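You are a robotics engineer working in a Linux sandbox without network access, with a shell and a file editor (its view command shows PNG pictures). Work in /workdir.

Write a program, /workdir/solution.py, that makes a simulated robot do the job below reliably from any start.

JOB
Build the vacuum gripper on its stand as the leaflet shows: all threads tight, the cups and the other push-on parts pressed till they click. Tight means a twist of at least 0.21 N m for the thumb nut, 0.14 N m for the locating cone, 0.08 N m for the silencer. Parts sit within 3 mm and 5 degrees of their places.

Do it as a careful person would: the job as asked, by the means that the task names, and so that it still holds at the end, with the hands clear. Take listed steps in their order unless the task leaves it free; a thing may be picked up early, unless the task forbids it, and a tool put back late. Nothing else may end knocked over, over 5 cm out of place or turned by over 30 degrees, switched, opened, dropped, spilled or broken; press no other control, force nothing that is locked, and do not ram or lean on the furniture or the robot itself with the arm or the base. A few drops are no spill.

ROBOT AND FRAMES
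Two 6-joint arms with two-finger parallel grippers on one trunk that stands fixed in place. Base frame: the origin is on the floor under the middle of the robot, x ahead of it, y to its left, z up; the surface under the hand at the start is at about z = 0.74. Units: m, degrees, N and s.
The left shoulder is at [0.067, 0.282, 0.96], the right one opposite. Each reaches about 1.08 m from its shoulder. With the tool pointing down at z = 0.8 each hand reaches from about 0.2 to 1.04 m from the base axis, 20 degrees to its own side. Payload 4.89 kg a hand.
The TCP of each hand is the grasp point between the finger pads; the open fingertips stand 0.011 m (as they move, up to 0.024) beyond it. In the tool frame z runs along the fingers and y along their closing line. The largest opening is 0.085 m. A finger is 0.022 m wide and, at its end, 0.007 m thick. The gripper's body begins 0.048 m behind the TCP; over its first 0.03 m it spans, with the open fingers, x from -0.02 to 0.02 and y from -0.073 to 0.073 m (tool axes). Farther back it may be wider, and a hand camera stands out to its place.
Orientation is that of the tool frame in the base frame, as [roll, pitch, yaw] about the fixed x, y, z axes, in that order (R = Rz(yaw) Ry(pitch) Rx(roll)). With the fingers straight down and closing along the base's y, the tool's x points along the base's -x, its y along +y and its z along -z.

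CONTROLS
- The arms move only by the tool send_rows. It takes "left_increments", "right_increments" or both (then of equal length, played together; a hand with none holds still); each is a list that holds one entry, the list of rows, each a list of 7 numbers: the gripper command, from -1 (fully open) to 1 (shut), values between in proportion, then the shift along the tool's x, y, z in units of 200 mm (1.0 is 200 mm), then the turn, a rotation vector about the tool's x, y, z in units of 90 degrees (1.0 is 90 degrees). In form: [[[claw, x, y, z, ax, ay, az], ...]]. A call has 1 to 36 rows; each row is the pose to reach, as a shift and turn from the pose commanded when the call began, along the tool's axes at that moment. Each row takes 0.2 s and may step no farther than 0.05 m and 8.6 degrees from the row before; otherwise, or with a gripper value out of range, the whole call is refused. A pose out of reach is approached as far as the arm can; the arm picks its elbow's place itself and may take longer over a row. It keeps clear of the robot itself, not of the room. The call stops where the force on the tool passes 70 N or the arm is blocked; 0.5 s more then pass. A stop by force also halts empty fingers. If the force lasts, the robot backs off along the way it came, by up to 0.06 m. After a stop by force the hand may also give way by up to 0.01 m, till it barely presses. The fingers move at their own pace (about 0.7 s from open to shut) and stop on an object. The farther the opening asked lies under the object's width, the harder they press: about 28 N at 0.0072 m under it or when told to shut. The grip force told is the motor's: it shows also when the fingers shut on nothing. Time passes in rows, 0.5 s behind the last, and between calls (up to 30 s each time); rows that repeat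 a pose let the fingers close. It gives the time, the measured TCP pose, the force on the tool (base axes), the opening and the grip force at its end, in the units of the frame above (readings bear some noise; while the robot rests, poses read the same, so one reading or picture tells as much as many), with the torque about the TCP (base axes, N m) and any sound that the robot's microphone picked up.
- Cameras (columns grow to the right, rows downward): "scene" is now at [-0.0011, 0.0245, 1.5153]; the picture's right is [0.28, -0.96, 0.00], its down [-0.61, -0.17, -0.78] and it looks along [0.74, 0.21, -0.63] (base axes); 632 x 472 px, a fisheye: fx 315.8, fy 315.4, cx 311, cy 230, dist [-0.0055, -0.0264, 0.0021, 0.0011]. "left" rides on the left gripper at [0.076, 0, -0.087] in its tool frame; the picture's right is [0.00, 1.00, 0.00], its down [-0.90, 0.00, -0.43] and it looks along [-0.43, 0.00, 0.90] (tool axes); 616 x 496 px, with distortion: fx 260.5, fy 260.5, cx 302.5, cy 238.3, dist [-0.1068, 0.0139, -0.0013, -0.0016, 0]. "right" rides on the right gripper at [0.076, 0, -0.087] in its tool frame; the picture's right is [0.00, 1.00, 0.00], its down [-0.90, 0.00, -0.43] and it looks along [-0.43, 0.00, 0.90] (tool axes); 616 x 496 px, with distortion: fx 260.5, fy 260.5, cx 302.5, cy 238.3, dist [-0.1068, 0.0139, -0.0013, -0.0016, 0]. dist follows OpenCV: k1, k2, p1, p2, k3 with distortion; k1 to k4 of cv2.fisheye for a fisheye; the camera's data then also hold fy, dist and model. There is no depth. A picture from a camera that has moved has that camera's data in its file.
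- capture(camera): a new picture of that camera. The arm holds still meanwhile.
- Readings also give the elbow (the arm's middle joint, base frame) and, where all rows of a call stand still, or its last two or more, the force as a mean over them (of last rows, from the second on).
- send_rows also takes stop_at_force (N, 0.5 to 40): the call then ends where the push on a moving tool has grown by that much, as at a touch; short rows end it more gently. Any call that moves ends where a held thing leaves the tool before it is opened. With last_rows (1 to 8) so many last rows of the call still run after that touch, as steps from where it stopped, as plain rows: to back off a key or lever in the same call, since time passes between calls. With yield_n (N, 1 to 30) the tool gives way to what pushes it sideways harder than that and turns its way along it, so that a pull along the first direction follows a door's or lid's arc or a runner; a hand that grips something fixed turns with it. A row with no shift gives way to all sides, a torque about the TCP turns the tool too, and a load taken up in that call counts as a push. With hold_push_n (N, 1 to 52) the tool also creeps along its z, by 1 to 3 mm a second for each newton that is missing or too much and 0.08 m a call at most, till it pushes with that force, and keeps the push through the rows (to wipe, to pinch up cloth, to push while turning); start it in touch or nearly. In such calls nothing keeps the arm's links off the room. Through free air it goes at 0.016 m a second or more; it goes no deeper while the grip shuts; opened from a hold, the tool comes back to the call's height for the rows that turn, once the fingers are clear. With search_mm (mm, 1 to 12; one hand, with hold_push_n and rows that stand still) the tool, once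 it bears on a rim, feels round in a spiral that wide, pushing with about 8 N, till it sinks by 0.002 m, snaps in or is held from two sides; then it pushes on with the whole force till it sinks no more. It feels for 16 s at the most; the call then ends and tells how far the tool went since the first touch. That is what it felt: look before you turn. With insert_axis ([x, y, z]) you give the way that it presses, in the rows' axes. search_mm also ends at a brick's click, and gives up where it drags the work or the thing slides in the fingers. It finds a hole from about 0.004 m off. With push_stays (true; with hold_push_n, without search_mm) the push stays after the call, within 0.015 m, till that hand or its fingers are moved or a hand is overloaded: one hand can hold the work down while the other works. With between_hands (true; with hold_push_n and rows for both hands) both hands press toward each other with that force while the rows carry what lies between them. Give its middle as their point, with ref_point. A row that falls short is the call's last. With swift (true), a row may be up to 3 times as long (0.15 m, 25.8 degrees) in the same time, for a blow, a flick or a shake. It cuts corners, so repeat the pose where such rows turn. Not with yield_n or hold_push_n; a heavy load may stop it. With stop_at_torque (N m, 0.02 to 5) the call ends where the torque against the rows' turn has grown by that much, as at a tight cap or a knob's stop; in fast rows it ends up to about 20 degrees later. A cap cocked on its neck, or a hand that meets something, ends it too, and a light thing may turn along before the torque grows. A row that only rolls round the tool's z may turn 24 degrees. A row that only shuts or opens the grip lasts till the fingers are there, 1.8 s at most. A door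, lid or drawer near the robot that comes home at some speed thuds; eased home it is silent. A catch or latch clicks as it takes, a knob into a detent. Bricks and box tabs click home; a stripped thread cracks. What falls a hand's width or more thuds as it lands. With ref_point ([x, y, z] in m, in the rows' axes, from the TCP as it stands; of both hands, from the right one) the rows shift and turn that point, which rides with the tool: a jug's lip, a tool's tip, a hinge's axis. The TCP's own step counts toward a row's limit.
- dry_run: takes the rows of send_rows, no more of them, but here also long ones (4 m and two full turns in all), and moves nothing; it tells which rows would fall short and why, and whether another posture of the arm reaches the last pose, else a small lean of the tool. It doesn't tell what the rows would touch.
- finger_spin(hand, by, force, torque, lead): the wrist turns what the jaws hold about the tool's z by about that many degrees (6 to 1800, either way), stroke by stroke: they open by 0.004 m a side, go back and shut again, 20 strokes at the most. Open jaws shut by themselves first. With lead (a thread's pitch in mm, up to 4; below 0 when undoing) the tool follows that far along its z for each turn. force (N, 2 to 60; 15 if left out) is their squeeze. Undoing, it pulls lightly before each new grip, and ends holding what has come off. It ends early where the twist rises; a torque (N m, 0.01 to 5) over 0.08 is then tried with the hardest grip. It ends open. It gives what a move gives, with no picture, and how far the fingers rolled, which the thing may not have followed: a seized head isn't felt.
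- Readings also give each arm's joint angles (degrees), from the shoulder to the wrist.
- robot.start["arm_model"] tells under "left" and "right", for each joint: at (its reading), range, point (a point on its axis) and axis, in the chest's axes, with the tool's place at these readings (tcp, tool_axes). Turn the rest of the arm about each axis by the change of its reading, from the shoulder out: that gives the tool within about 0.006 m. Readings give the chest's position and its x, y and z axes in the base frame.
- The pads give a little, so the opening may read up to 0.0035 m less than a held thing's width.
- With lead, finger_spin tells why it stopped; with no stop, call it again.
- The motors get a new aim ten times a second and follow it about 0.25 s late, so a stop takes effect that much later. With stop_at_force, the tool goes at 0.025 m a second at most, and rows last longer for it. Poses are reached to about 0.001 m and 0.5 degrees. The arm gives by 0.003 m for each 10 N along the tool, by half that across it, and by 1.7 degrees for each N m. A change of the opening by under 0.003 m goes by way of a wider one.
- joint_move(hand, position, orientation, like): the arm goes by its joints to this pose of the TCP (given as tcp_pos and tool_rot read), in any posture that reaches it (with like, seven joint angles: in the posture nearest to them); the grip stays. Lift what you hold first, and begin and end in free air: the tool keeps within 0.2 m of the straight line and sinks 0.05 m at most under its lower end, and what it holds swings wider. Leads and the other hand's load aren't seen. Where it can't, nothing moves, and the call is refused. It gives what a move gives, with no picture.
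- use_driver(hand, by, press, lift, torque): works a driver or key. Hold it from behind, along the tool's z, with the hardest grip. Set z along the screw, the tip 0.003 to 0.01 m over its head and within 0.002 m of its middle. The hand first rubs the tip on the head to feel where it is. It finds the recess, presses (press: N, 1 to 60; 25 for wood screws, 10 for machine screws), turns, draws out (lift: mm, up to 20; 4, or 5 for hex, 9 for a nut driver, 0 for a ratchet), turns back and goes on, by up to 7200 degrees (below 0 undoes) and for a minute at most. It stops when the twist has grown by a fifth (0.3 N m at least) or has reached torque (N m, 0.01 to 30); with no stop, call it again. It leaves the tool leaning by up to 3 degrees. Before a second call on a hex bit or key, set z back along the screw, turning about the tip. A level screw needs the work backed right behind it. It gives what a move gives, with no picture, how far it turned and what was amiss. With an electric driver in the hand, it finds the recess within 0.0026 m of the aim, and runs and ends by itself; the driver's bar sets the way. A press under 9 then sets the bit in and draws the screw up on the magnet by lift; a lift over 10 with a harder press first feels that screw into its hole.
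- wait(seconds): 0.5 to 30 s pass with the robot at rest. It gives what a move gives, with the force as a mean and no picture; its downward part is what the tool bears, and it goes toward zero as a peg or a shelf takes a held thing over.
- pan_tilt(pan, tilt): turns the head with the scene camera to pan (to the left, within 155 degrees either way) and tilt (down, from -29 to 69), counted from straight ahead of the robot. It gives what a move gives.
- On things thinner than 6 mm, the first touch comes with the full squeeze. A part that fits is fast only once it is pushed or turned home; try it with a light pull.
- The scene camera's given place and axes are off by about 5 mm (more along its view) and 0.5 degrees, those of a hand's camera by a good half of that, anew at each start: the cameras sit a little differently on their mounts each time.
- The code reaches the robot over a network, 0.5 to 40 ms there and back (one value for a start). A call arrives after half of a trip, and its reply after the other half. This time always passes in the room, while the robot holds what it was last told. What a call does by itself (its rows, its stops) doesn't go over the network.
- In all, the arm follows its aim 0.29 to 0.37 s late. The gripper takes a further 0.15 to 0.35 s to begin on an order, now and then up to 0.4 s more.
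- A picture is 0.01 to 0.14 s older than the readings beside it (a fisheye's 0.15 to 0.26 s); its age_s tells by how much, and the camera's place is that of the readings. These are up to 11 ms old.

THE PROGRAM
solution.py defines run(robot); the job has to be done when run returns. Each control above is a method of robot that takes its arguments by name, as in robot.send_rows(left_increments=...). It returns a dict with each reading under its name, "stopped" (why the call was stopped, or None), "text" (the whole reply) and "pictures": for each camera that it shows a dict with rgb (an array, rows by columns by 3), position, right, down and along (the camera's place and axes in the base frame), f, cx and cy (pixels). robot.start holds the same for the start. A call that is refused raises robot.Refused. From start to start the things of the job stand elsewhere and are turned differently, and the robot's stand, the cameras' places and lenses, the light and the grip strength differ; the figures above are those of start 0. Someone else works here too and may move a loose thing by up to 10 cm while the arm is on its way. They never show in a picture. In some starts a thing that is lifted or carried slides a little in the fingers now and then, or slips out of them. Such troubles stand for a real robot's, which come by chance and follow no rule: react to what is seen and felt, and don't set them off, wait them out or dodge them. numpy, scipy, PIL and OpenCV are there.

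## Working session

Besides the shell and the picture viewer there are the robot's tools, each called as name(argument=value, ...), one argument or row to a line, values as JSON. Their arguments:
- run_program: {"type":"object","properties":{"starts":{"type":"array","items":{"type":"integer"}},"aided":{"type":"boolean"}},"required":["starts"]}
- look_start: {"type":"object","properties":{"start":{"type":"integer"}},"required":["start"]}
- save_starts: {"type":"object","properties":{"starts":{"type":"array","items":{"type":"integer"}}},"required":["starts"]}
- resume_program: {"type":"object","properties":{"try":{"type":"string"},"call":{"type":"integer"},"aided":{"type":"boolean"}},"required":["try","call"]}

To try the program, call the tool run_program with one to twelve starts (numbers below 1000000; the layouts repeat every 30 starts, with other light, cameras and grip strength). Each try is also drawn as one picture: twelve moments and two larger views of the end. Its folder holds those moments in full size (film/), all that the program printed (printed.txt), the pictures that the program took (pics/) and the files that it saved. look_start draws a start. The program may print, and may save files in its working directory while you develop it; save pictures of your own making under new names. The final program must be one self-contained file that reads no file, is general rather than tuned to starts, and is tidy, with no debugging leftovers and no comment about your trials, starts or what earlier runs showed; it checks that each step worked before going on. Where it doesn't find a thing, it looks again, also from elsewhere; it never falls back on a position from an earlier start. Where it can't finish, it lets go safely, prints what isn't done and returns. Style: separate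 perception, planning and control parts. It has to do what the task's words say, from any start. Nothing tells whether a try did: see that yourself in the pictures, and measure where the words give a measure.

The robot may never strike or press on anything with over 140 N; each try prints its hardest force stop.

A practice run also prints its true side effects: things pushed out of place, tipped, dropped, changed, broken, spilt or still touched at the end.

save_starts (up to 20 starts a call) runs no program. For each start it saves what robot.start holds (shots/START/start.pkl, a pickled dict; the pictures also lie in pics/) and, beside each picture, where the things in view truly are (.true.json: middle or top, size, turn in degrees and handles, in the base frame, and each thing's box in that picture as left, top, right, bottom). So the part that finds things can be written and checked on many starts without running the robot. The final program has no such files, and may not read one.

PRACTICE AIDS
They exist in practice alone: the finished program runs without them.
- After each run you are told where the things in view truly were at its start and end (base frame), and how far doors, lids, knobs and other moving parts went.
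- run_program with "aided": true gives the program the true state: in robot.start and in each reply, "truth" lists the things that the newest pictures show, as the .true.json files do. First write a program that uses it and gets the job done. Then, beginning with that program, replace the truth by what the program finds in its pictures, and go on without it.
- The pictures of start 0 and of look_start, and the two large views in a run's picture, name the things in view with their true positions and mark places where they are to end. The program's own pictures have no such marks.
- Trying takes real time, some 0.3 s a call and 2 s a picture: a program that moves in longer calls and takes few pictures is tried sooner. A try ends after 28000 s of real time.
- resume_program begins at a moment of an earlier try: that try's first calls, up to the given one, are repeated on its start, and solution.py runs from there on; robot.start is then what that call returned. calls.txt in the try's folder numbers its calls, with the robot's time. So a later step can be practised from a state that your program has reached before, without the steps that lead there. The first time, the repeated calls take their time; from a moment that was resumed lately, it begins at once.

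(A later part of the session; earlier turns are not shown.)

View /workdir/runs/032_start121/film.png

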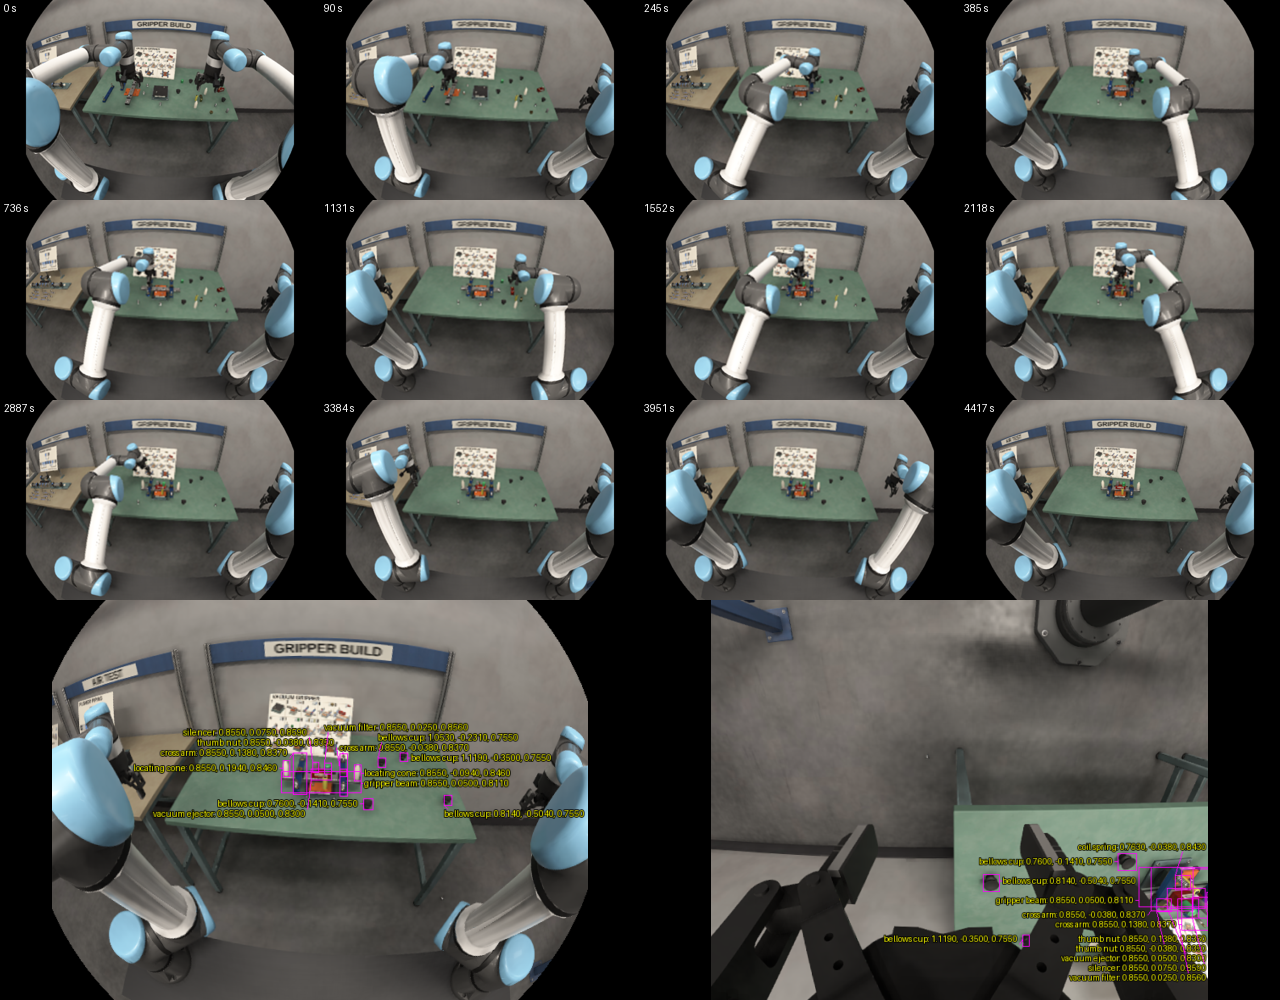

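```bash
cd /workdir && cat p/d_planning.py
```

```text
# ======================================================================================
# Planning
# ======================================================================================

FINGER_ROOM = 0.009     # how much wider than a part the fingers open
SHUT = 0.002            # the opening of fingers that push
FLATTEST = 80           # how far from upright the tool may be to reach into a nook
LOOSE_TOP = 0.08        # an empty hand travels above the tallest loose part


@functools.cache
def hand_points(gap):
    """Points on the hand's outline, closest together at the fingertips."""
    boxes, points = gripper(gap) + CAMERA_HOUSING, []
    for box in boxes:
        step = 0.004 if box.high[2] > 0 else 0.008
        axes = [np.linspace(low, high, math.ceil((high - low) / step) + 1) for low, high in zip(box.low, box.high)]
        lattice = np.stack(np.meshgrid(*axes), axis=-1).reshape(-1, 3)
        lattice = lattice[np.isclose(lattice, box.high).any(1) | np.isclose(lattice, box.low)[:, :2].any(1)]
        covered = [((lattice > other.low - 1e-6) & (lattice < other.high + 1e-6)).all(1) for other in boxes[:len(points)]]
        points.append(lattice[~np.any([np.zeros(len(lattice)), *covered], axis=0)])
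    return np.vstack(points)


def way_up(tool):
    """The steepest way up that keeps the fingers beside what is between them, per unit of height."""
    way = UP - tool[2, 1] * tool[:3, 1]
    return way / way[2]


@dataclass(eq=False)
class Grip:
    """One way of holding a part: the pads are `width` apart, and `tool` is the tool's pose in the part's frame.
    It may be used with the tool up to `flattest` from upright."""
    kind: Kind
    side: str
    width: float
    tool: np.ndarray
    flattest: float = 60

    @property
    def opening(self):
        return min(self.width + FINGER_ROOM, FULL_OPENING)

    def slant(self, tilt=0):
        """How far the tool is from upright, at the least, while the part rests at this tilt."""
        return round(math.degrees(math.acos(min(-(rests(self.kind, tilt)[:, 2] @ self.tool[:, 2]).min(), 1))))

    def can_put_down(self, tilt):
        """Whether the part can be brought to rest at this tilt without the fingertips meeting the bench."""
        tools = rests(self.kind, tilt) @ self.tool
        tips = np.array([(x, y * self.width / 2, fingertip(self.width)) for x in (-0.011, 0.011) for y in (-1, 1)])
        return ((-tools[:, 2, 2] > math.cos(math.radians(self.flattest + 2))) & (apply_each(tools, tips)[..., 2].min(1) > 0)).any()


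def deep_hold(kind, tilt, width, turn, pitch):
    """The tool in the frame of a part that rests at `tilt`, with the fingertips just clear of the bench. The closing line
    is turned by `turn` about the part's axis, and the tool by `pitch` about the closing line."""
    tip = fingertip(width)
    tool = tool_pose((0, 0, 0), turn, pitch) @ frame((0, 0, 0.008 - tip))
    corners = apply(tool, [(x, 0, tip) for x in (-0.011, 0.011)])
    foot = max(kind.grip - 0.004, 0.003) if tilt else kind.grip
    along = (foot - corners[:, 2].min() if abs(pitch) <= 90 else kind.high[2] - 0.005 - corners[:, 2].max()) * UP
    down = tool_pose((0, 0, 0), turn, math.copysign(min(tilt, 90), pitch))[:3, 2]
    too_deep = ((corners + along) @ down).max() - (kind.hull @ down).max() + 0.0025
    return shifted(tool, along - max(too_deep, 0) * down)


@functools.cache
def grips_for(kind, tilt):
    """The sure grips on a part that rests in the open."""
    turns = (0,) if kind.round else (90, 270) if tilt else (0, 180)
    width = 2 * kind.high[0] if 90 in turns else kind.width
    pitches = [pitch for pitch in range(-175, 181, 5) if abs(abs(pitch) - tilt) <= 60 and width < FULL_OPENING - 0.004]
    return [Grip(kind, side, width, deep_hold(kind, tilt, width, turn, pitch)) for side in SIDES for turn in turns for pitch in pitches]


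def pinches(kind, chance, count=40000):
    """Random ways to get a piece of a part between the pads: each width, with the tool's poses in the part's frame and their costs."""
    for solid, axis in itertools.product(kind.solids, range(3)):
        size, turned = solid.high - solid.low, isinstance(solid, Turned)
        width = kind.width if kind.round and axis < 2 else size[axis]
        if size.max() < 0.02 or width > 0.072:
            continue
        spread = 0.28 * size * (np.arange(3) != axis) * (not turned, not turned, 1)
        contacts = (solid.low + solid.high) / 2 + chance.uniform(-spread, spread, (count, 3))
        spins, pitches, flips = chance.uniform(0, 360 * kind.round, count), chance.uniform(0, 360, count), 180 * chance.integers(2, size=count)
        aside, depth = chance.uniform(-0.006, 0.006, count), chance.uniform(0.004, 0.016, count)
        tools = np.tile(np.eye(4), (count, 1, 1))
        tools[:, :3, :3] = (Rotation.from_rotvec(spins[:, None] * UP, degrees=True).as_matrix() @ np.roll(np.eye(3), axis - 1, axis=0)
                            @ Rotation.from_euler("YZ", np.c_[pitches, flips], degrees=True).as_matrix())
        tools[:, :3, 3] = contacts - aside[:, None] * tools[:, :3, 0] - (fingertip(width) - depth)[:, None] * tools[:, :3, 2]
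        yield width, tools, 40 * np.linalg.norm(contacts - kind.middle, axis=1) + 80 * abs(aside) + 0.012 / depth + 2 * (1 + tools[:, 2, 2])


def grips_on(part):
    return grips_for(part.kind, min(map(abs, part.kind.tilts), key=lambda tilt: abs(tilt - part.tilt)))


def alike(kind, pose):
    """The poses in which a part looks the same."""
    level = heading(np.cross(UP, pose[:3, 2]) @ pose[:3, :3])
    turns = level + np.arange(0, 360, 6) if kind.round else (0, 180) if kind is CROSS_ARM else (0,)
    poses = np.array([pose @ frame(turn=(0, 0, turn)) for turn in turns])
    return np.vstack([poses, poses @ kind.end_for_end]) if kind is SPRING and pose[2, 2] < 0.7 else poses


@functools.cache
def rests(kind, tilt):
    return alike(kind, kind.resting(tilt))


@dataclass
class Move:
    """A part goes from `start` to `goal` in one grip: to the seat of `step`, or else to a spot on the bench.
    The tool comes down on it from above, or else reaches in from `entry`."""
    part: Thing
    grip: Grip
    start: np.ndarray
    goal: np.ndarray
    cost: float
    step: Step = None
    entry: np.ndarray = None

    @property
    def side(self):
        return self.grip.side


@dataclass
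class Sweep:
    """The fingers, `gap` apart, come in from `entry` to `start`, behind a part, and push it along as far as `goal`."""
    part: Thing
    side: str
    gap: float
    entry: np.ndarray
    start: np.ndarray
    goal: np.ndarray
    cost: float


def nudges(part, gap, chance, count=40000):
    """Random ways to set a fingertip behind a part: the tool's poses, the level ways of the pushes, and their costs."""
    tools = np.tile(np.eye(4), (count, 1, 1))
    tools[:, :3, :3] = Rotation.random(count, random_state=chance).as_matrix()
    compass = np.array([(math.cos(angle), math.sin(angle), 0) for angle in np.radians(range(0, 360, 5))])
    bearings = chance.integers(len(compass), size=count)
    ways = compass[bearings]
    blade = (-0.008, 0.008) if gap == SHUT else (gap / 2, gap / 2 + 0.007)
    corners = apply_each(tools, np.array([(x, y, fingertip(gap)) for x in (-0.011, 0.011) for y in blade]))
    behind = (compass @ (part.hull - part.middle).T).min(1)[bearings] - chance.uniform(0.002, 0.012, count)
    ahead = np.einsum("nki,ni->nk", corners - corners.mean(1, keepdims=True), ways).max(1)
    tools[:, :3, 3] = part.middle + (behind - ahead)[:, None] * ways - corners.mean(1)
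    tools[:, 2, 3] = part.hull[:, 2].min() + chance.uniform(0.003, 0.012, count) - corners[..., 2].min(1)
    squareness = (abs(np.einsum("nik,ni->nk", tools[:, :3, :3], ways)) * (0.9 if gap == SHUT else 0.6, 1, 1)).max(1)
    return tools, ways, 4 * (1 - squareness) + 1 + tools[:, 2, 2]


def first_move(plans, parts):
    return next((move for plan in plans for part in parts if (move := plan(part))), None)


def best_move(moves):
    return min(filter(None, moves), key=lambda move: move.cost, default=None)


def least_cost(ways):
    return min((cost for cost, _ in ways.values()), default=np.inf)


def cheapest(ways, extra=lambda grip: 0):
    """The few cheapest ways of each hand."""
    ranked = sorted(ways, key=lambda grip: ways[grip][0] + extra(grip))
    return {grip: ways[grip] for side in SIDES for grip in [grip for grip in ranked if grip.side == side][:4]}


class Planner:
    """Chooses what to move next, with which hand and grip, and where to."""

    DETOUR = 4.0    # the cost of setting a part down once more
    RESCUES = 14    # how often the hands may reach into nooks

    def __init__(self, arms, scene):
        self.arms, self.scene = arms, scene
        self.failed, self.rescues = [], 0
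        self.chance = np.random.default_rng(4)
        self.site_clear = False

    def move_for(self, step):
        """The next move toward getting a step done. Fallen parts come first, then those that are in the way."""
        fallen = sorted((part for part in self.scene.loose if not part.standing), key=lambda part: -part.middle[2])
        move = first_move((self.right_up, self.fetch, self.unblock, self.sweep), fallen)
        if move or step in self.scene.built:
            return move or self.in_place(step)
        if not self.site_clear:
            move = first_move((self.aside, self.unblock, self.fetch), [part for part in self.scene.loose if self.in_the_way(part)])
            self.site_clear = move is None
        parts = [part for part in self.scene.loose if part.kind is step.kind and part.standing]
        parts.sort(key=lambda part: distance(part.pose, self.scene.seat(step)))
        return move or first_move((lambda part: self.to_seat(part, step), self.unblock, self.fetch, self.sweep), parts)

    def ways(self, pose, relief, grips, step=None):
        """For each grip that works on a part at this pose: its cost, and the pose that the part counts as having."""
        threaded, found = step is not None and step.joint == "thread", {}
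        grips = [grip for grip in grips if not (threaded and grip.slant())]
        poses = alike(grips[0].kind, pose) if grips else None
        for grip in grips:
            arm, tools = self.arms[grip.side], poses @ grip.tool
            slant, lean = np.degrees(np.arccos(np.clip(-tools[:, 2, 2], -1, 1))), abs(tools[:, 2, 1])
            slack, roll = np.minimum(arm.slack(tools), arm.slack(raised(tools, 0.05)) + 0.003), arm.roll(tools)
            costs = (slant / (20 if step else 30)) ** 2 + 5 * lean + np.clip(1 - slack / 0.02, 0, 1) * 2
            costs += abs(roll - 150) / 100 if threaded else (roll / 170) ** 4 * 0.5 + abs(roll) / 900
            costs += self.tried(grip.side, tools)
            usable = (slant < grip.flattest + 2) & (lean < 0.6) & (slack > 0.003) & arm.reaches(tools)
            costs[~usable] = np.inf
            index, settled = np.argsort(costs)[:usable.sum()], []
            while len(index) and costs[index[0]] < costs[settled].min(initial=np.inf):
                batch, index = index[:8], index[8:]
                costs[batch] += self.crowding(grip, tools[batch], relief)
                settled += list(batch)
            best = min(settled, key=costs.__getitem__, default=0)
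            if np.isfinite(costs[best]) and self.slips_over(grip, poses[best]):
                found[grip] = float(costs[best]), poses[best]
        return found

    def tried(self, side, tools):
        """The cost of trying again what has failed."""
        return sum(2 * (np.linalg.norm((tools - tool)[:, :3] * (1, 1, 1, 20), axis=(1, 2)) < 0.6) for hand, tool in self.failed if hand == side)

    def crowding(self, grip, tools, relief):
        """The cost of bringing the open hand so near to other things."""
        points = hand_points(grip.opening)
        hand = apply_each(tools, points)
        cells = relief.cells(hand)
        overlaps = [relief.tops(cells, margin) - hand[..., 2] for margin in (0.002, 0.004, 0.008, 0.014)]
        costs = sum(np.where(overlap.max(1) > -0.001, cost, 0) for overlap, cost in zip(overlaps, (np.inf, 3, 1, 0.3)))
        costs += 2 * (overlaps[-1][:, points[:, 2] < -0.05].max(1) > -0.012)
        return costs + np.where(relief.overlap(self.arms[grip.side].underside(tools), 0.014) > -0.005, np.inf, 0)

    @staticmethod
    def slips_over(grip, pose):
        """Whether the open hand comes down over the part without meeting it."""
        tool = pose @ grip.tool
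        return np.isinf(Thing(grip.kind, pose).depth(apply(tool, hand_points(grip.opening)), way_up(tool), 0.001)).all()

    def picks(self, part, *ignored):
        return self.ways(part.pose, Relief(self.scene.without(part, *ignored)), grips_on(part))

    def at_seat(self, step, part):
        seat = raised(self.scene.seat(step), 0.007 if step.kind is CROSS_ARM else 0.001)
        return self.ways(seat, Relief(self.scene.without(part)), grips_for(step.kind, 0), step)

    def headroom(self, tool, gap, part):
        """How far the hand can sink from this pose before its fingers meet anything but the part."""
        return -Relief(self.scene.without(part)).overlap(apply(tool, hand_points(round(gap, 3))), 0.002)

    def in_place(self, step):
        """A grip on a part that is on its pin already."""
        part = self.scene.built[step]
        return best_move(Move(part, grip, shifted(pose, (part.pose - pose)[:3, 3]), pose, cost, step)
                         for grip, (cost, pose) in self.at_seat(step, part).items())

    def to_seat(self, part, step):
        """Brings a part to its seat, or to a spot from which another grip does that better."""
        picks, onward = self.picks(part), self.at_seat(step, part)
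        direct = best_move(Move(part, grip, pose, onward[grip][1], cost + onward[grip][0], step)
                           for grip, (cost, pose) in picks.items() if grip in onward)
        if direct and direct.cost < self.DETOUR + least_cost(onward):
            return direct
        return best_move((direct, self.to_bench(part, 0, picks, onward, self.scene.seat(step))))

    def right_up(self, part, picks=None):
        """Stands a fallen part on the bench, or else lays it where it can be stood up."""
        picks = self.picks(part) if picks is None else picks
        move = self.to_bench(part, 0, picks)
        if move or len(part.kind.tilts) == 1:
            return move
        tilt = part.kind.tilts[1]
        tipping = {grip: (0, None) for grip in grips_for(part.kind, tilt) if grip.slant() in (40, 45)}
        return self.to_bench(part, math.copysign(tilt, part.pose[2, 1]), picks, tipping or None)

    def aside(self, part, away_from=None):
        """Moves a part to a free spot, if possible one that is handy for its seat."""
        step = next(step for step in STEPS if step.kind is part.kind and step not in self.scene.built)
        picks = self.picks(part)
        return (self.to_bench(part, 0, picks, self.at_seat(step, part), self.scene.seat(step), away_from)
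< truncated lines 289-308 >
...lf, part):
        """The pinches that can reach a part along the tool's axis, each with its cost; and their entries."""
        relief, picks, entries = Relief(self.scene.without(part)), {}, {}
        for (width, holds, costs), side in itertools.product(pinches(part.kind, self.chance), SIDES):
            arm, tools, gap = self.arms[side], part.pose @ holds, width + FINGER_ROOM
            index = np.flatnonzero(self.is_free(arm, tools, gap, relief, 0.002))
            index = index[np.argsort(costs[index] + 4 * tools[index, 2, 2])][:300]
            costs = costs[index] + 4 * (1 + tools[index, 2, 2]) + self.tried(side, tools[index])
            costs += sum(cost * ~self.is_free(arm, tools[index], gap, relief, margin) for margin, cost in ((0.004, 3), (0.008, 1)))
            for order in np.argsort(costs)[:60]:
                grip, tool = Grip(part.kind, side, width, holds[index[order]], FLATTEST), tools[index[order]]
                entry = self.way_in(arm, tool, gap, relief, part.hull) if self.encloses(grip) else None
                if entry is not None:
                    picks[grip], entries[grip] = (costs[order], part.pose), entry
        return picks, entries

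    @staticmethod
    def encloses(grip):
        """Whether the hand, open or shut on the part, comes along its axis without meeting it."""
        points = np.vstack([hand_points(gap) for gap in (grip.opening, max(grip.width, 2 * grip.kind.high[1] * grip.kind.round) + 0.002)])
        return np.isinf(grip.kind.depth(apply(grip.tool, points), -grip.tool[:3, 2])).all()

    def way_in(self, arm, tool, gap, relief, load):
        """The pose from which the tool can come in along its axis and draw out a load, and which is open from above."""
        poses = np.array([tool @ frame((0, 0, -back)) for back in np.arange(0, 0.13, 0.008)])
        for pose, free in zip(poses, self.is_free(arm, poses, gap, relief, 0.002)):
            carried = load + (pose - tool)[:3, 3]
            if not free or relief.meets(carried, -0.002).sum() > 0.03 * len(load):
                return None
            if np.linalg.norm(pose - tool) > 0.03 and relief.overlap(np.vstack([apply(pose, hand_points(gap)), carried]), 0.006) < 0:
                return pose

    @staticmethod
    def is_free(arm, tools, gap, relief, margin):
        """Which poses the hand can take without coming within the margin of anything."""
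        free = tools[:, 2, 2] < -math.cos(math.radians(FLATTEST))
        free[free] = arm.reaches(tools[free])
        for stride in (97, 13, 1):
            for batch in np.array_split(np.flatnonzero(free), free.sum() // (100 * stride) + 1):
                free[batch] = ~relief.meets(apply_each(tools[batch], hand_points(gap)[::stride]), margin).any(1)
                if stride == 1:
                    free[batch] &= relief.overlap(arm.underside(tools[batch]), 0.014) < -0.005
        return free

    def to_bench(self, part, tilt, picks, onward=None, bound_for=None, away_from=None):
        """The cheapest move to a free spot, from which one of the onward grips can take the part further."""
        picks = cheapest({grip: way for grip, way in picks.items() if grip.can_put_down(tilt)}, lambda grip: (grip.slant(tilt) / 30) ** 2)
        if not picks or onward == {}:
            return None
        onward, moves = cheapest(onward or {}), []
        relief = Relief(self.scene.without(part) + self.scene.to_come(part.kind))
        for remoteness, spot in self.spots(part, tilt, relief, (picks, onward), bound_for, away_from):
            puts = self.ways(spot, relief, picks)
            takes = self.ways(spot, relief, onward) if puts else {}
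            further = min((cost + onward[grip][0] for grip, (cost, _) in takes.items()), default=np.inf if onward else 0)
            if puts and np.isfinite(further):
                moves.append(best_move(Move(part, grip, picks[grip][1], pose, picks[grip][0] + cost + further + remoteness + self.DETOUR)
                                       for grip, (cost, pose) in puts.items()))
            if len(moves) >= (5 if part.kind.round and not tilt else 20):
                break
        return best_move(moves)

    def spots(self, part, tilt, relief, grip_sets, bound_for, away_from):
        """Free places on the bench, the handiest first, each with its cost."""
        kind = part.kind
        places = np.array([(x, y, TABLE) for x in np.arange(0.62, 1.0, 0.02) for y in np.arange(-0.7, 0.7, 0.02)])
        room, inland = relief.room(places) - kind.high[1], self.scene.inland(places)
        costs = np.linalg.norm(places - part.middle, axis=1) + 40 * np.maximum(0.06 - room, 0) + 15 * np.maximum(0.1 - inland, 0)
        costs += np.linalg.norm(places - bound_for[:3, 3], axis=1) if bound_for is not None else 0
        tools = tool_poses(np.c_[places + 0.04 * UP, 0 * places])
        for grips in filter(None, grip_sets):
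            costs += 40 * np.maximum(0.025 - np.max([self.arms[side].slack(tools) for side in {grip.side for grip in grips}], axis=0), 0)
        usable = (room > 0.015) & (inland > 0.035)
        if away_from is not None:
            usable &= np.linalg.norm(places - away_from.middle, axis=1) > distance(part.pose, away_from.pose) + 0.1
        costs[~usable] = np.inf
        for _ in range(40):
            best = costs.argmin()
            if not np.isfinite(costs[best]):
                return
            for turn in (0,) if kind.round and not tilt else range(0, 360, 30):
                spot = Thing(kind, frame(places[best], (0, 0, turn)) @ kind.resting(tilt))
                if relief.overlap(spot.footprint, 0.014) < 0 and self.scene.inland(spot.footprint).min() > 0.01:
                    yield costs[best], spot.pose
            costs[np.linalg.norm(places - places[best], axis=1) < 0.03] = np.inf

    def open_bench(self, relief):
        """The places where a part can be gripped with ease."""
        places = np.array([(x, y, TABLE) for x in np.arange(0.6, 1.1, 0.008) for y in np.arange(-0.7, 0.7, 0.008)])
        tools = tool_poses(np.c_[places + 0.04 * UP, 0 * places])
        slack = np.max([arm.slack(tools) for arm in self.arms.values()], axis=0)
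        return KDTree(places[(relief.room(places) > 0.06 - np.minimum(slack, 0) / 2) & (self.scene.inland(places) > 0.08)])

    def sweep(self, part):
        """The push that brings a part that can't be gripped to the handiest place."""
        if self.rescues >= self.RESCUES or part.kind in (BEAM, CROSS_ARM):
            return None
        reliefs = Relief(self.scene.things), Relief(self.scene.without(part))
        sweeps = [sweep for side in SIDES for gap in (SHUT, FULL_OPENING) * 3 for sweep in self.pushes(part, side, gap, *reliefs)]
        sweeps = sorted(sweeps, key=lambda sweep: sweep.cost)[:20]
        for sweep in sweeps:
            pushed = shifted(part.pose, 0.8 * (sweep.goal - sweep.start)[:3, 3])
            if self.ways(raised(pushed, TABLE - part.hull[:, 2].min()), reliefs[1], grips_on(part)):
                return sweep
        return best_move(sweeps)

    def pushes(self, part, side, gap, with_part, without):
        """The pushes that one hand can give a part, each as far as is best."""
        arm, (tools, ways, costs) = self.arms[side], nudges(part, gap, self.chance)
        index = np.flatnonzero(self.is_free(arm, tools, gap, with_part, 0.002))
        index = index[np.argsort(costs[index])][:400]
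        tools, ways, costs = tools[index], ways[index], costs[index]
        costs += self.tried(side, tools) + 2 * ~self.is_free(arm, tools, gap, without, 0.004)
        open_bench = self.open_bench(without)
        free, lengths, totals = np.ones(len(tools), bool), np.zeros(len(tools)), np.full(len(tools), np.inf)
        for length in np.arange(0.006, 0.16, 0.006):
            moved, shifts = tools.copy(), max(length - 0.008, 0) * ways
            moved[:, :3, 3] += length * ways
            free[free] = self.is_free(arm, moved[free], gap, without, 0.002)
            free[free] = without.meets(part.hull[::4] + shifts[free, None], -0.002).mean(1) < 0.05
            here = costs + 150 * open_bench.query((part.middle + shifts) * (1, 1, 0) + TABLE * UP)[0] + 5 * length
            better = free & (here < totals) & (length > 0.02)
            lengths[better], totals[better] = length, here[better]
        for best in np.argsort(totals)[:min(np.isfinite(totals).sum(), 30)]:
            entry = self.way_in(arm, tools[best], gap, with_part, np.zeros((0, 3)))
            if entry is not None:
                yield Sweep(part, side, gap, entry, tools[best], shifted(tools[best], lengths[best] * ways[best]), totals[best])

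    def in_the_way(self, part):
        """Whether a loose part would end up under the growing gripper, or be hemmed in by it."""
        if part.kind is BEAM or not part.standing or distance(part.pose, self.scene.stand.pose) > 0.35 + 2 * part.kind.radius:
            return False
        fixed, to_come = self.scene.without(*self.scene.loose), self.scene.to_come(part.kind)
        if Relief(to_come).overlap(part.footprint, 0.008) > 0:
            return True
        later, grips = Relief(fixed + to_come), grips_for(part.kind, 0)
        if least_cost(self.ways(part.pose, later, [grip for grip in grips if not grip.slant()])) < self.DETOUR:
            return False
        return least_cost(self.ways(part.pose, later, grips)) > least_cost(self.ways(part.pose, Relief(fixed), grips)) + self.DETOUR


class Navigator:
    """Chooses one hand's viewpoints and its ways through the air."""

    def __init__(self, arm, scene):
        self.arm, self.scene = arm, scene
        self.parking = tool_pose((0.45, 0.6 * arm.outward, 1.05), 0)

    def facing(self, place, turn, pitch=0.0):
        """The tool at a place, turned from the arm's own direction."""
        return self.arm.drawn_in(tool_pose(place, self.arm.azimuth(tool_pose(place, 0)) + turn, pitch), 0.01)

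    def over_bench(self, attempt):
        """Poses from which the hand sees its half of the bench; other ones at each attempt."""
        outward = self.arm.outward
        if attempt == 0:
            return ([tool_pose((0.76, y * outward, 0.97), 0) for y in (0.55, 0.33, 0.11)]
                    + [tool_pose((0.95, y * outward, 0.96), 0, 18) for y in (0.11, 0.33, 0.55)])
        places = [(0.68, 0.6), (0.68, 0.35), (0.68, 0.1), (0.86, 0.0), (0.88, 0.25), (0.88, 0.5)]
        return [self.facing((x, y * outward, 0.98), 120 * (-1) ** attempt) for x, y in places]

    def round_stand(self):
        place = self.scene.stand.pose[:3, 3] + (-0.035, 0, 0.17)
        return [self.facing(place, turn * self.arm.outward) for turn in (-135, -45, 45, 135)]

    def round_about(self, thing):
        """Poses from which the hand sees a thing closely, from its sides."""
        relief, points = Relief([*self.scene.things, thing]), hand_points(FULL_OPENING)
        poses = np.array([self.facing(thing.middle + 0.075 * UP, turn, 25) for turn in (-100, -35, 35, 100)])
        for _ in range(3):
            poses[:, 2, 3] += np.maximum(self.lift(poses, points, relief, LOOSE_TOP), 0)
            poses = self.arm.drawn_in(poses, 0.01)
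        return poses

    def lift(self, tools, points, relief, floor, room=0.02):
        """By how much each pose has to rise for the wrist and the points on the tool to pass over all things."""
        hand = apply_each(tools, points)
        return np.max([relief.overlap(hand, 0.018) + room, relief.overlap(self.arm.underside(tools), 0.024) + 0.012,
                       TABLE + floor - hand[..., 2].min(1)], axis=0)

    def curve(self, start, goal, bend):
        """Poses from start to goal, on a curve that `bend` draws aside after its start and before its end."""
        ends = np.array([self.arm.coordinates(start), self.arm.coordinates(goal)])
        length = distance(start, goal) + np.linalg.norm(bend, axis=1).sum() / 3
        share = np.linspace(0, 1, 2 + int(max(length / 0.022, abs(ends[1, 3:] - ends[0, 3:]).max() / 7.5)))[:, None]
        rows = (1 - share) * ends[0] + share * ends[1]
        rows[:, :2] += 3 * share * (1 - share) * ((1 - share) * bend[0] + share * bend[1])
        bearing = np.degrees(np.arctan2(rows[:, 1] - self.arm.base[1], rows[:, 0] - self.arm.base[0]))
        rows[:, 3] += bearing - np.linspace(bearing[0], bearing[-1], len(rows))
        return tool_poses(rows)

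    def lifted(self, tools, points, relief, floor, slope, room=0.02):
        """The poses, high enough to pass over all things and no steeper than the slope."""
        along = np.cumsum(np.linalg.norm(np.diff(tools[:, :2, 3], axis=0, prepend=tools[:1, :2, 3]), axis=1))
        least, tools = tools[:, 2, 3].copy(), tools.copy()
        least[1:-1] *= floor > 0
        for _ in range(2):
            reached = self.arm.drawn_in(tools)
            least = np.maximum(least, reached[:, 2, 3] + self.lift(reached, points, relief, floor, room))
            tools[:, 2, 3] = (least - slope * abs(along - along[:, None])).max(1)
        return self.arm.drawn_in(tools)

    def risk(self, way, load, relief):
        """What carrying risks along a way: more where the load is high, over other things or near the bench's edge."""
        points = apply_each(way, load)
        over_things = relief.tops(relief.cells(points), 0.018).max(1) > TABLE + MM
        exposure = 1 + (points[..., 2].min(1) - TABLE) / 0.02 + 3 * over_things + 200 * np.maximum(0.07 - self.scene.inland(points.mean(1)), 0)
        beyond_reach = (abs(self.arm.roll(way)) > self.arm.ROLL_LIMIT + 3) | (way[:, 1, 3] * self.arm.outward < -0.32)
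        return (exposure + 100 * beyond_reach)[1:] @ np.maximum(np.linalg.norm(np.diff(way[:, :3, 3], axis=0), axis=1), 0.02)

    def route(self, start, goal, gap, part=None, hold=None):
        """Up, across and down: straight with an empty hand, and low over the bare bench with a load."""
        relief, points = Relief(self.scene.without(part)), hand_points(round(gap, 3))[::3]
        if part is None:
            way = self.lifted(self.curve(start, goal, np.zeros((2, 2))), points, relief, LOOSE_TOP, 0.3)
            way = [*way[:-1:2], way[-1]]
        else:
            load, chance = apply(hold, part.kind.hull[::2]), np.random.default_rng(3)
            points, best = np.vstack([points, load]), (np.inf, np.zeros((2, 2)), None)
            for spread in [0, *np.geomspace(0.2, 0.04, 50)]:
                bend = best[1] + spread * chance.normal(size=(2, 2))
                way = self.lifted(self.curve(start, goal, bend), points, relief, 0, 0.7, part.kind.slide + 0.005)
                best = min(best, (self.risk(np.array([start, *way, goal]), load, relief), bend, way), key=lambda option: option[0])
            way = list(best[2])
        up, down = ([*self.arm.drawn_in(line(a, b, 0.025)), b] if np.linalg.norm((a - b)[:3, 3]) > 0.002 else []
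                    for a, b in ((start, way[0]), (way[-1], goal)))
        return [*up, *way[1:], way[-1], *down[:-1], goal]
```

```bash
cd /workdir && grep -n "^def \|^class " p/c_perception.py; sed -n '/^def track_assembly/,/^def is_seated/p' p/c_perception.py; sed -n '/^def check_parts/,/^def [a-z_]*(/p' p/c_perception.py; sed -n '/^class Body/,/^def track/p' p/c_perception.py | head -120; cat src/devhook.py
```

```text
10:def shades(image):
19:def likelihoods():
31:def in_sight(middles, radius):
36:class Camera:
62:class View:
125:def find_bench(views):
140:def evidence(views, kind, poses, among=None):
161:def turned_about(poses, pivot, turns):
170:def guesses(views, kind, tilts, aloft, headings, chance):
192:def find(views, kind, tilts=(0,), among=None, headings=(-180, 180)):
201:def climb(views, kind, best, among=None):
216:def edge_offsets(image, pixels, normals, span):
230:def sightings(view, thing, scene, span, solids=None, focus=None):
257:class Body:
268:def refine(views, bodies, scene, spans=(6, 3, 2), cameras=()):
309:def twist_slopes(points, per_mm, pivot):
315:def match(views, thing, scene, solids=None):
324:def explain(views, scene, things):
329:def settle_ends(views, thing, scene):
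335:def find_fixtures(views, scene):
351:def orient_stand(views, scene):
359:def track_assembly(views, scene, step=None):
369:def track_loose(views, scene, part):
381:def track_shift(views, others, part, shifts, slack, pivot):
389:def on_pin(views, others, step, seat):
396:def is_seated(views, scene, step):
404:def fit(views, thing, others):
409:def find_parts(views, scene, cameras):
426:def check_parts(views, scene):
437:def suspects(views, scene, kind):
453:def ways_to_rest(views, scene, kind):
468:def identify(views, scene):
def track_assembly(views, scene, step=None):
    """Follows the beam, which has play on its pins, and then the part that carries a step's seat."""
    if STEPS[0] in scene.built:
        refine(views, [Body(scene.carried_by(STEPS[0]), (0.7, 0.7, 0, 0, 0, 1), scene.seat(STEPS[0]))], scene.things, (8, 5, 3))
    if step and step.host:
        slack = (0.4, 0.4, 0, 0, 0, 1.5 if step.host.kind is CROSS_ARM else 0.3)
        body = Body(scene.carried_by(step.host), slack, scene.seat(step.host), scene.seat(step)[:3, 3])
        refine(views, [body], scene.things, (6 if step.host.kind is CROSS_ARM else 3, 3, 2))


def track_loose(views, scene, part):
    """Finds a part exactly, near where it was; tells whether it is there."""
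    rest = scene.without(part)
    explain(views, scene, rest)
    pose, clearness = climb(views, part.kind, part.pose[None])
    options = [Thing(part.kind, pose), Thing(part.kind, part.pose)]
    for option in options:
        refine(views, [Body([option], (1.5, 1.5, 0, 0, 0, 2))], [option, *rest], (3, 2) if part.kind is SPRING else (5, 3, 2))
    part.pose = max(options, key=lambda option: fit(views, option, rest)).pose
    return clearness > 0.25 or match(views, part, scene.things) > (0.55 if part.standing else 0.35)


def track_shift(views, others, part, shifts, slack, pivot):
    """Finds a part that may be off by one of the shifts."""
    options = [Thing(part.kind, shifted(part.pose, shift)) for shift in shifts]
    merits = [match(views, option, [option, *others]) - 0.7 * np.linalg.norm(shift) for option, shift in zip(options, shifts)]
    part.pose = options[np.argmax(merits)].pose
    refine(views, [Body([part], slack, pivot)], [part, *others], (3, 2))


def on_pin(views, others, step, seat):
    """A step's part as it is seen on its pin, at whatever height."""
    part = Thing(step.kind, seat)
    track_shift(views, others, part, np.arange(-0.002, step.entry + 0.002, 0.001)[:, None] * UP, (0.5, 0.5, 1, 2, 2, 2), seat)
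    return part


def is_seated(views, scene, step):
def check_parts(views, scene):
    """Forgets the parts that are not where they were, and those that had fallen."""
    track_assembly(views, scene)
    if all(step.joint in ("rest", "loose") for step in scene.built):
        for step in [step for step in STEPS if step in scene.built]:
            if step.host not in (None, *scene.built) or match(views, scene.built[step], scene.things) < 0.25:
                del scene.built[step]
    explain(views, scene, scene.without(*scene.loose))
    scene.loose = [part for part in scene.loose if part.standing and evidence(views, part.kind, part.pose[None])[0] > 0.35]


def suspects(views, scene, kind):
class Body:
    """Things that move as one. `slack` is how far (mm) and by how many degrees it may be off,
    along and about the axes of `pivot`."""
    things: list
    slack: tuple
    pivot: np.ndarray = None
    focus: np.ndarray = None
    moved: np.ndarray = field(default_factory=lambda: np.zeros(6))
    support: float = 0.0


def refine(views, bodies, scene, spans=(6, 3, 2), cameras=()):
    """Moves the bodies, and tunes the given cameras, till the outlines lie on the pictures' edges."""
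    camera_slack = (3, 3, 3, 0.5, 0.5, 0.5)
    slack = np.concatenate([*(body.slack for body in bodies), *(camera_slack for _ in cameras)]) + 1e-4
    moved = np.zeros(len(slack))
    for span in spans:
        blocks, pivots = [], [frame(body.things[0].middle) if body.pivot is None else body.pivot for body in bodies]
        for (index, body), view in itertools.product(enumerate(bodies), views):
            for thing in filter(view.may_show, body.things):
                points, normals, offsets, weights = sightings(view, thing, scene, span, focus=body.focus)
                if len(points) < 4:
                    continue
                pixels = view.project(points)
                per_mm = np.stack([((view.project(points + 0.1 * MM * axis) - pixels) * normals).sum(1) * 10 for axis in np.eye(3)], 1)
                columns, slopes = list(range(6 * index, 6 * index + 6)), [twist_slopes(points, per_mm, pivots[index])]
                if view.camera in cameras:
                    first = 6 * (len(bodies) + cameras.index(view.camera))
                    columns += range(first, first + 6)
                    slopes.append(-twist_slopes(points, per_mm, view.pose))
                blocks.append((index, np.array(columns), np.hstack(slopes), offsets, weights))
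        step, fitting = np.zeros(len(slack)), np.zeros((len(bodies), 2))
        for tolerance in (span, span / 2, span / 3, span / 4, span / 4, span / 4):
            matrix, vector, fitting = np.diag(slack ** -2.0), -moved / slack ** 2, 0 * fitting
            for index, columns, slopes, offsets, weights in blocks:
                misses = offsets - slopes @ step[columns]
                weighted = slopes.T * weights / (1 + (misses / tolerance) ** 2) ** 1.5
                matrix[np.ix_(columns, columns)] += weighted @ slopes
                vector[columns] += weighted @ offsets
                fitting[index] += ((weights > 0) & (abs(misses) < 1)).sum(), len(weights)
            step = np.linalg.solve(matrix, vector)
        moved += step
        for index, (body, pivot) in enumerate(zip(bodies, pivots)):
            twist = step[6 * index:6 * index + 6]
            motion = pivot @ frame(twist[:3] * MM, twist[3:]) @ inverse(pivot)
            body.moved, body.support = moved[6 * index:6 * index + 6], fitting[index, 0] / (fitting[index, 1] + 10)
            for thing in body.things:
                thing.pose = motion @ thing.pose
        for camera, change in zip(cameras, step[6 * len(bodies):].reshape(-1, 6)):
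            camera.mount = camera.mount @ frame(change[:3] * MM, change[3:])


def twist_slopes(points, per_mm, pivot):
    """Pixels per mm and per degree of a motion along and about the pivot's axes."""
    levers = np.cross((points - pivot[:3, 3]) / MM, per_mm) * math.radians(1)
    return np.hstack([per_mm @ pivot[:3, :3], levers @ pivot[:3, :3]])


def match(views, thing, scene, solids=None):
    """How well a thing's outline, or that of some of its solids, lies on the pictures' edges."""
    fitting = count = 0
    for view in filter(lambda view: view.may_show(thing), views):
        _, _, offsets, weights = sightings(view, thing, scene, 3, solids)
        fitting, count = fitting + (weights * np.exp(-(offsets / 0.8) ** 2)).sum(), count + len(weights)
    return fitting / (count + 10)


def explain(views, scene, things):
    for view in views:
        view.explain(scene.bench, things)


def settle_ends(views, thing, scene):
    """Turns a thing end for end if its pins, studs and holes match better so."""
    other = Thing(thing.kind, thing.pose @ frame(turn=(0, 0, 180)))
    thing.pose = max(thing, other, key=lambda one: match(views, one, [one, *scene.without(thing)], thing.kind.keys)).pose


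def find_fixtures(views, scene):
    """Finds the bench, the leaflet and the stand; tells whether all are there."""
    scene.bench = find_bench(views)
    explain(views, scene, [])
    pose, clearness = find(views, LEAFLET, LEAFLET.tilts, headings=(-120, -60))
    if clearness < 0.05:
        return False
    leaflet = Thing(LEAFLET, pose)
    refine(views, [Body([leaflet], (30, 30, 0, 0, 0, 5))], [leaflet], (16, 10, 6, 3))
    scene.fixtures = [leaflet, Thing(PROP, frame(leaflet.pose[:3, 3], (0, 0, heading(leaflet.pose[:, 0]))))]
    explain(views, scene, scene.fixtures)
    pose, clearness = find(views, STAND)
    scene.stand = Thing(STAND, pose) if clearness > 0.25 else None
    return scene.stand is not None


def orient_stand(views, scene):
    """The stand is nearly square: its pins tell along which side the beam goes."""
    stands = [Thing(STAND, scene.stand.pose @ frame(turn=(0, 0, turn))) for turn in (0, 90)]
    for stand in stands:
        refine(views, [Body([stand], (5, 5, 0, 0, 0, 3))], [stand, *scene.without(scene.stand)], (6, 4, 3))
    scene.stand = max(stands, key=lambda stand: match(views, stand, [stand], STAND.keys))


def track_assembly(views, scene, step=None):

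# ---------------- development hooks (not part of the final program) ----------------
import os, pickle, time, traceback
np.set_printoptions(suppress=True, linewidth=220)
DEV = dict(calls=0, time=0.0, truth=None, looks=[], tag='', job=None, start=int(re.search(r'start(\d+)', os.getcwd()).group(1)) if 'start' in os.getcwd() else -1)
KN = {v: k for k, v in list(globals().items()) if isinstance(v, Kind)}
NAMES = {'gripper beam':BEAM,'cross arm':CROSS_ARM,'vacuum ejector':EJECTOR,'thumb nut':NUT,'silencer':SILENCER,'vacuum filter':FILTER,'air coupling':PLUG,'part sensor':SENSOR,'locating cone':CONE,'coil spring':SPRING,'bellows cup':CUP}
LOG = None
def log(*a):
    global LOG
    LOG = LOG or open('log.txt', 'w', buffering=1)
    print('%4d %6.1f' % (DEV['calls'], DEV['time']), *a, file=LOG)
_print = print
def print(*a, **k):
    if 'file' not in k:
        log('>>', *a)
        if str(a[0]).startswith('  '): return
    _print(*a, **k)
def state():
    job = DEV['job']; sc = job.scene; T = lambda t: t and (KN[t.kind], t.pose.copy())
    return dict(calls=DEV['calls'], bench=sc.bench and (sc.bench.kind.high, sc.bench.pose), stand=T(sc.stand), fixtures=[T(t) for t in sc.fixtures], loose=[T(t) for t in sc.loose],
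                built={STEPS.index(s): T(t) for s, t in sc.built.items()}, done=[STEPS.index(s) for s in job.done], mounts={s: h.camera.mount.copy() for s, h in job.hands.items()},
                held={s: (T(h.part), h.hold) for s, h in job.hands.items() if h.part}, claws={s: h.claw for s, h in job.hands.items()})
class Spy:
    def __init__(self, robot):
        self._r, self.start, self.Refused = robot, robot.start, robot.Refused
    def __getattr__(self, name):
        def call(**k):
            DEV['calls'] += 1
            try: r = getattr(self._r, name)(**k)
            except self.Refused as e:
                log('REFUSED', name, e); raise
            DEV['time'] = r.get('time_s', DEV['time'])
            if name == 'capture':
                DEV['truth'] = r.get('truth'); DEV['rgb'] = r['pictures'][k['camera']]['rgb']
            else:
                side = k.get('hand') or next((x[:-11] for x in k if x.endswith('_increments')), None)
                if side:
                    extra = [l for l in r['text'].split('\n') if not l.startswith(('left_', 'right_', 'chest', 'head', 'time_s', 'stops so far', 'left joints allow', 'right joints allow'))]
                    extra = [l.replace("; the commanded pose now lies on the row's line, as far along as the tool got", '').replace('the force on the tool changed by as much as was asked', 'F') for l in extra]
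                    h = DEV['job'].hands[side]; d = ''
                    if h.part and DEV.get('step') and DEV['step'].kind is h.part.kind:
                        t = frame(r[side + '_tcp_pos']); t[:3, :3] = Rotation.from_euler('xyz', r[side + '_tool_rot'], degrees=True).as_matrix()
                        d = 'd%s' % np.round((t @ h.hold - DEV['job'].scene.seat(DEV['step']))[:3, 3] / MM, 1)
                    log('    .', side[0], len(k[side + '_increments'][0]) if name == 'send_rows' else name, {x: y for x, y in k.items() if not x.endswith('_increments') and x not in ('hand', 'insert_axis')} or '',
                        np.round(np.array(r[side + '_tcp_pos']) / MM, 1), d, 'f', r[side + '_ft_force'], 'm', r[side + '_moment'] if DEV.get('moments') else r[side + '_moment'][2], 'g', round(r[side + '_finger_gap'] / MM, 1), 'N', r[side + '_gripper_force'], *extra)
            return r
        return call
def wrap_method(cls, name, before=None, after=None):
    f = getattr(cls, name)
    def g(self, *a, **k):
        if before: before(self, *a, **k)
        r = f(self, *a, **k)
        if after: after(self, r, *a, **k)
        return r
    setattr(cls, name, g)
def truth_near(part):
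    T = [t for t in DEV['truth'] or [] if NAMES.get(t['name']) is part.kind]
    if not T: return ''
    t = min(T, key=lambda t: np.linalg.norm(t['centre'] - part.middle))
    return 'truth-belief %s foot %.0f yaw %s/%.1f tilt %s' % (np.round((t['centre'] - part.middle)[:2] / MM, 1), (t['foot_top_z'][0] - part.hull[:, 2].min()) / MM, t['yaw'], heading(part.pose[:, 0]), t['tilt'])
def after_look(hand, view):
    with open('looks.pkl', 'ab') as f:
        pickle.dump(dict(call=DEV['calls'], tag=DEV['tag'], side=hand.side, tool=hand.tool, gap=hand.gap, truth=DEV['truth'], state=state(), step=DEV.get('step') and STEPS.index(DEV['step']), png=cv2.imencode('.png', DEV['rgb'])[1]), f)
wrap_method(Hand, 'look', after=after_look)
def tagger(name):
    def before(self, *a, **k): DEV['tag'] = name; log(' ', name)
    return before
for _n in ('survey', 'mate', 'screw', 'push_home', 'inspect', 'lower', 'let_go', 'finish', 'examine'): wrap_method(Job, _n, tagger(_n))
def before_advance(job, step):
    DEV['step'] = step; log('STEP', step.name, 'cpu %.0f' % time.process_time())
    with open('states.pkl', 'ab') as f: pickle.dump(state(), f)
wrap_method(Job, 'advance', before_advance)
def before_take(job, hand, move):
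    DEV['tag'] = 'take'; DEV['was'] = move.part.pose
    log('  take', move.part.kind.name, np.round(move.start[:3, 3] / MM), 'tilt %.0f' % move.part.tilt, (move.grip.side, move.grip.slant(), round(move.grip.width / MM)), 'cost %.1f' % move.cost, 'to', move.step.name if move.step else (np.round(move.goal[:3, 3] / MM), round(Thing(move.part.kind, move.goal).tilt)))
wrap_method(Job, 'take', before_take)
wrap_method(Job, 'fetch', lambda job, hand, m: (before_take(job, hand, m), log('  FETCH', 'z', np.round((m.start @ m.grip.tool)[:3, 2], 2), 'y', np.round((m.start @ m.grip.tool)[:3, 1], 2))))
wrap_method(Job, 'sweep', lambda job, hand, m: log('  SWEEP', m.part.kind.name, np.round(m.part.middle / MM), hand.side, m.gap, np.round((m.goal - m.start)[:3, 3] / MM), 'z', np.round(m.start[:3, 2], 2)))
wrap_method(Hand, 'close_on', lambda h, part, *a: log('  close', 'moved', np.round((part.pose - DEV['was'])[:3, 3] / MM, 1), truth_near(part)))
def before_watch(job, hand, view, *a): DEV['was'] = hand.part.pose
def after_watch(job, r, hand, view, *a):
    d = inverse(hand.tool) @ hand.part.pose @ inverse(DEV['was']) @ hand.tool
    log('  load moved', np.round((hand.part.pose - DEV['was'])[:3, 3] / MM, 1), np.round(turn_of(d), 1), truth_near(hand.part), '| host', truth_near(job.scene.host(DEV['step'])) if DEV['tag'] == 'mate' else '')
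wrap_method(Job, 'watch_load', before_watch, after_watch)
wrap_method(Job, 'inspect', after=lambda job, r, hand, step: log('  built', step.name, truth_near(job.scene.built[step])))
wrap_method(Job, 'survey', after=lambda job, r: log('  surveyed; lacking', [k.name for k in job.scene.lacking()], 'stand', np.round(job.scene.stand.pose[:2, 3] / MM, 1), round(heading(job.scene.stand.pose[:, 0]), 1), [(p.kind.name, round(p.tilt)) for p in job.scene.loose if not p.standing]))
_init = Job.__init__
def init(self, robot): _init(self, robot); DEV['job'] = self
Job.__init__ = init
_run = run
def run(robot):
    pickle.dump({k: v for k, v in robot.start.items() if k != 'truth'}, open('start.pkl', 'wb'))
    try: _run(Spy(robot))
    except Exception: log(traceback.format_exc()); _print(traceback.format_exc()[-700:])
    import resource; log('END cpu %.0f mem %d' % (time.process_time(), resource.getrusage(resource.RUSAGE_SELF).ru_maxrss / 1024))

_on_pin = on_pin
def on_pin(views, others, step, seat):
    seen = _on_pin(views, others, step, seat); off = inverse(seat) @ seen.pose
    log('  on_pin', step.name, len(views), 'match %.2f' % match(views, seen, [seen, *others]), np.round(off[:3, 3] / MM, 1), np.round(turn_of(off), 1))
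    return seen
_identify = identify
def identify(views, scene):
    part = _identify(views, scene)
    log('  identified', part and part.kind.name, part and (np.round(part.middle / MM), 'tilt %.0f' % part.tilt, part.standing, 'fit %.2f' % fit(views, part, scene.things), truth_near(part)), 'cpu %.0f' % time.process_time())
    return part
wrap_method(Job, 'examine', lambda job, s: log('  suspect', s.kind.name, np.round(s.middle / MM), 'tilt %.0f' % s.tilt, 'cpu %.0f' % time.process_time()))
def cap(job, mishap):
    DEV.setdefault('why', []).append(str(mishap))
    if DEV['why'][-4:].count(str(mishap)) >= 4 and 'left the f' not in str(mishap) or DEV['time'] > DEV.get('limit', 3400): print(mishap); raise Stuck('DEV cap')
wrap_method(Job, 'note', cap)
wrap_method(Job, 'tighten', lambda *a: log('  tighten'))
```

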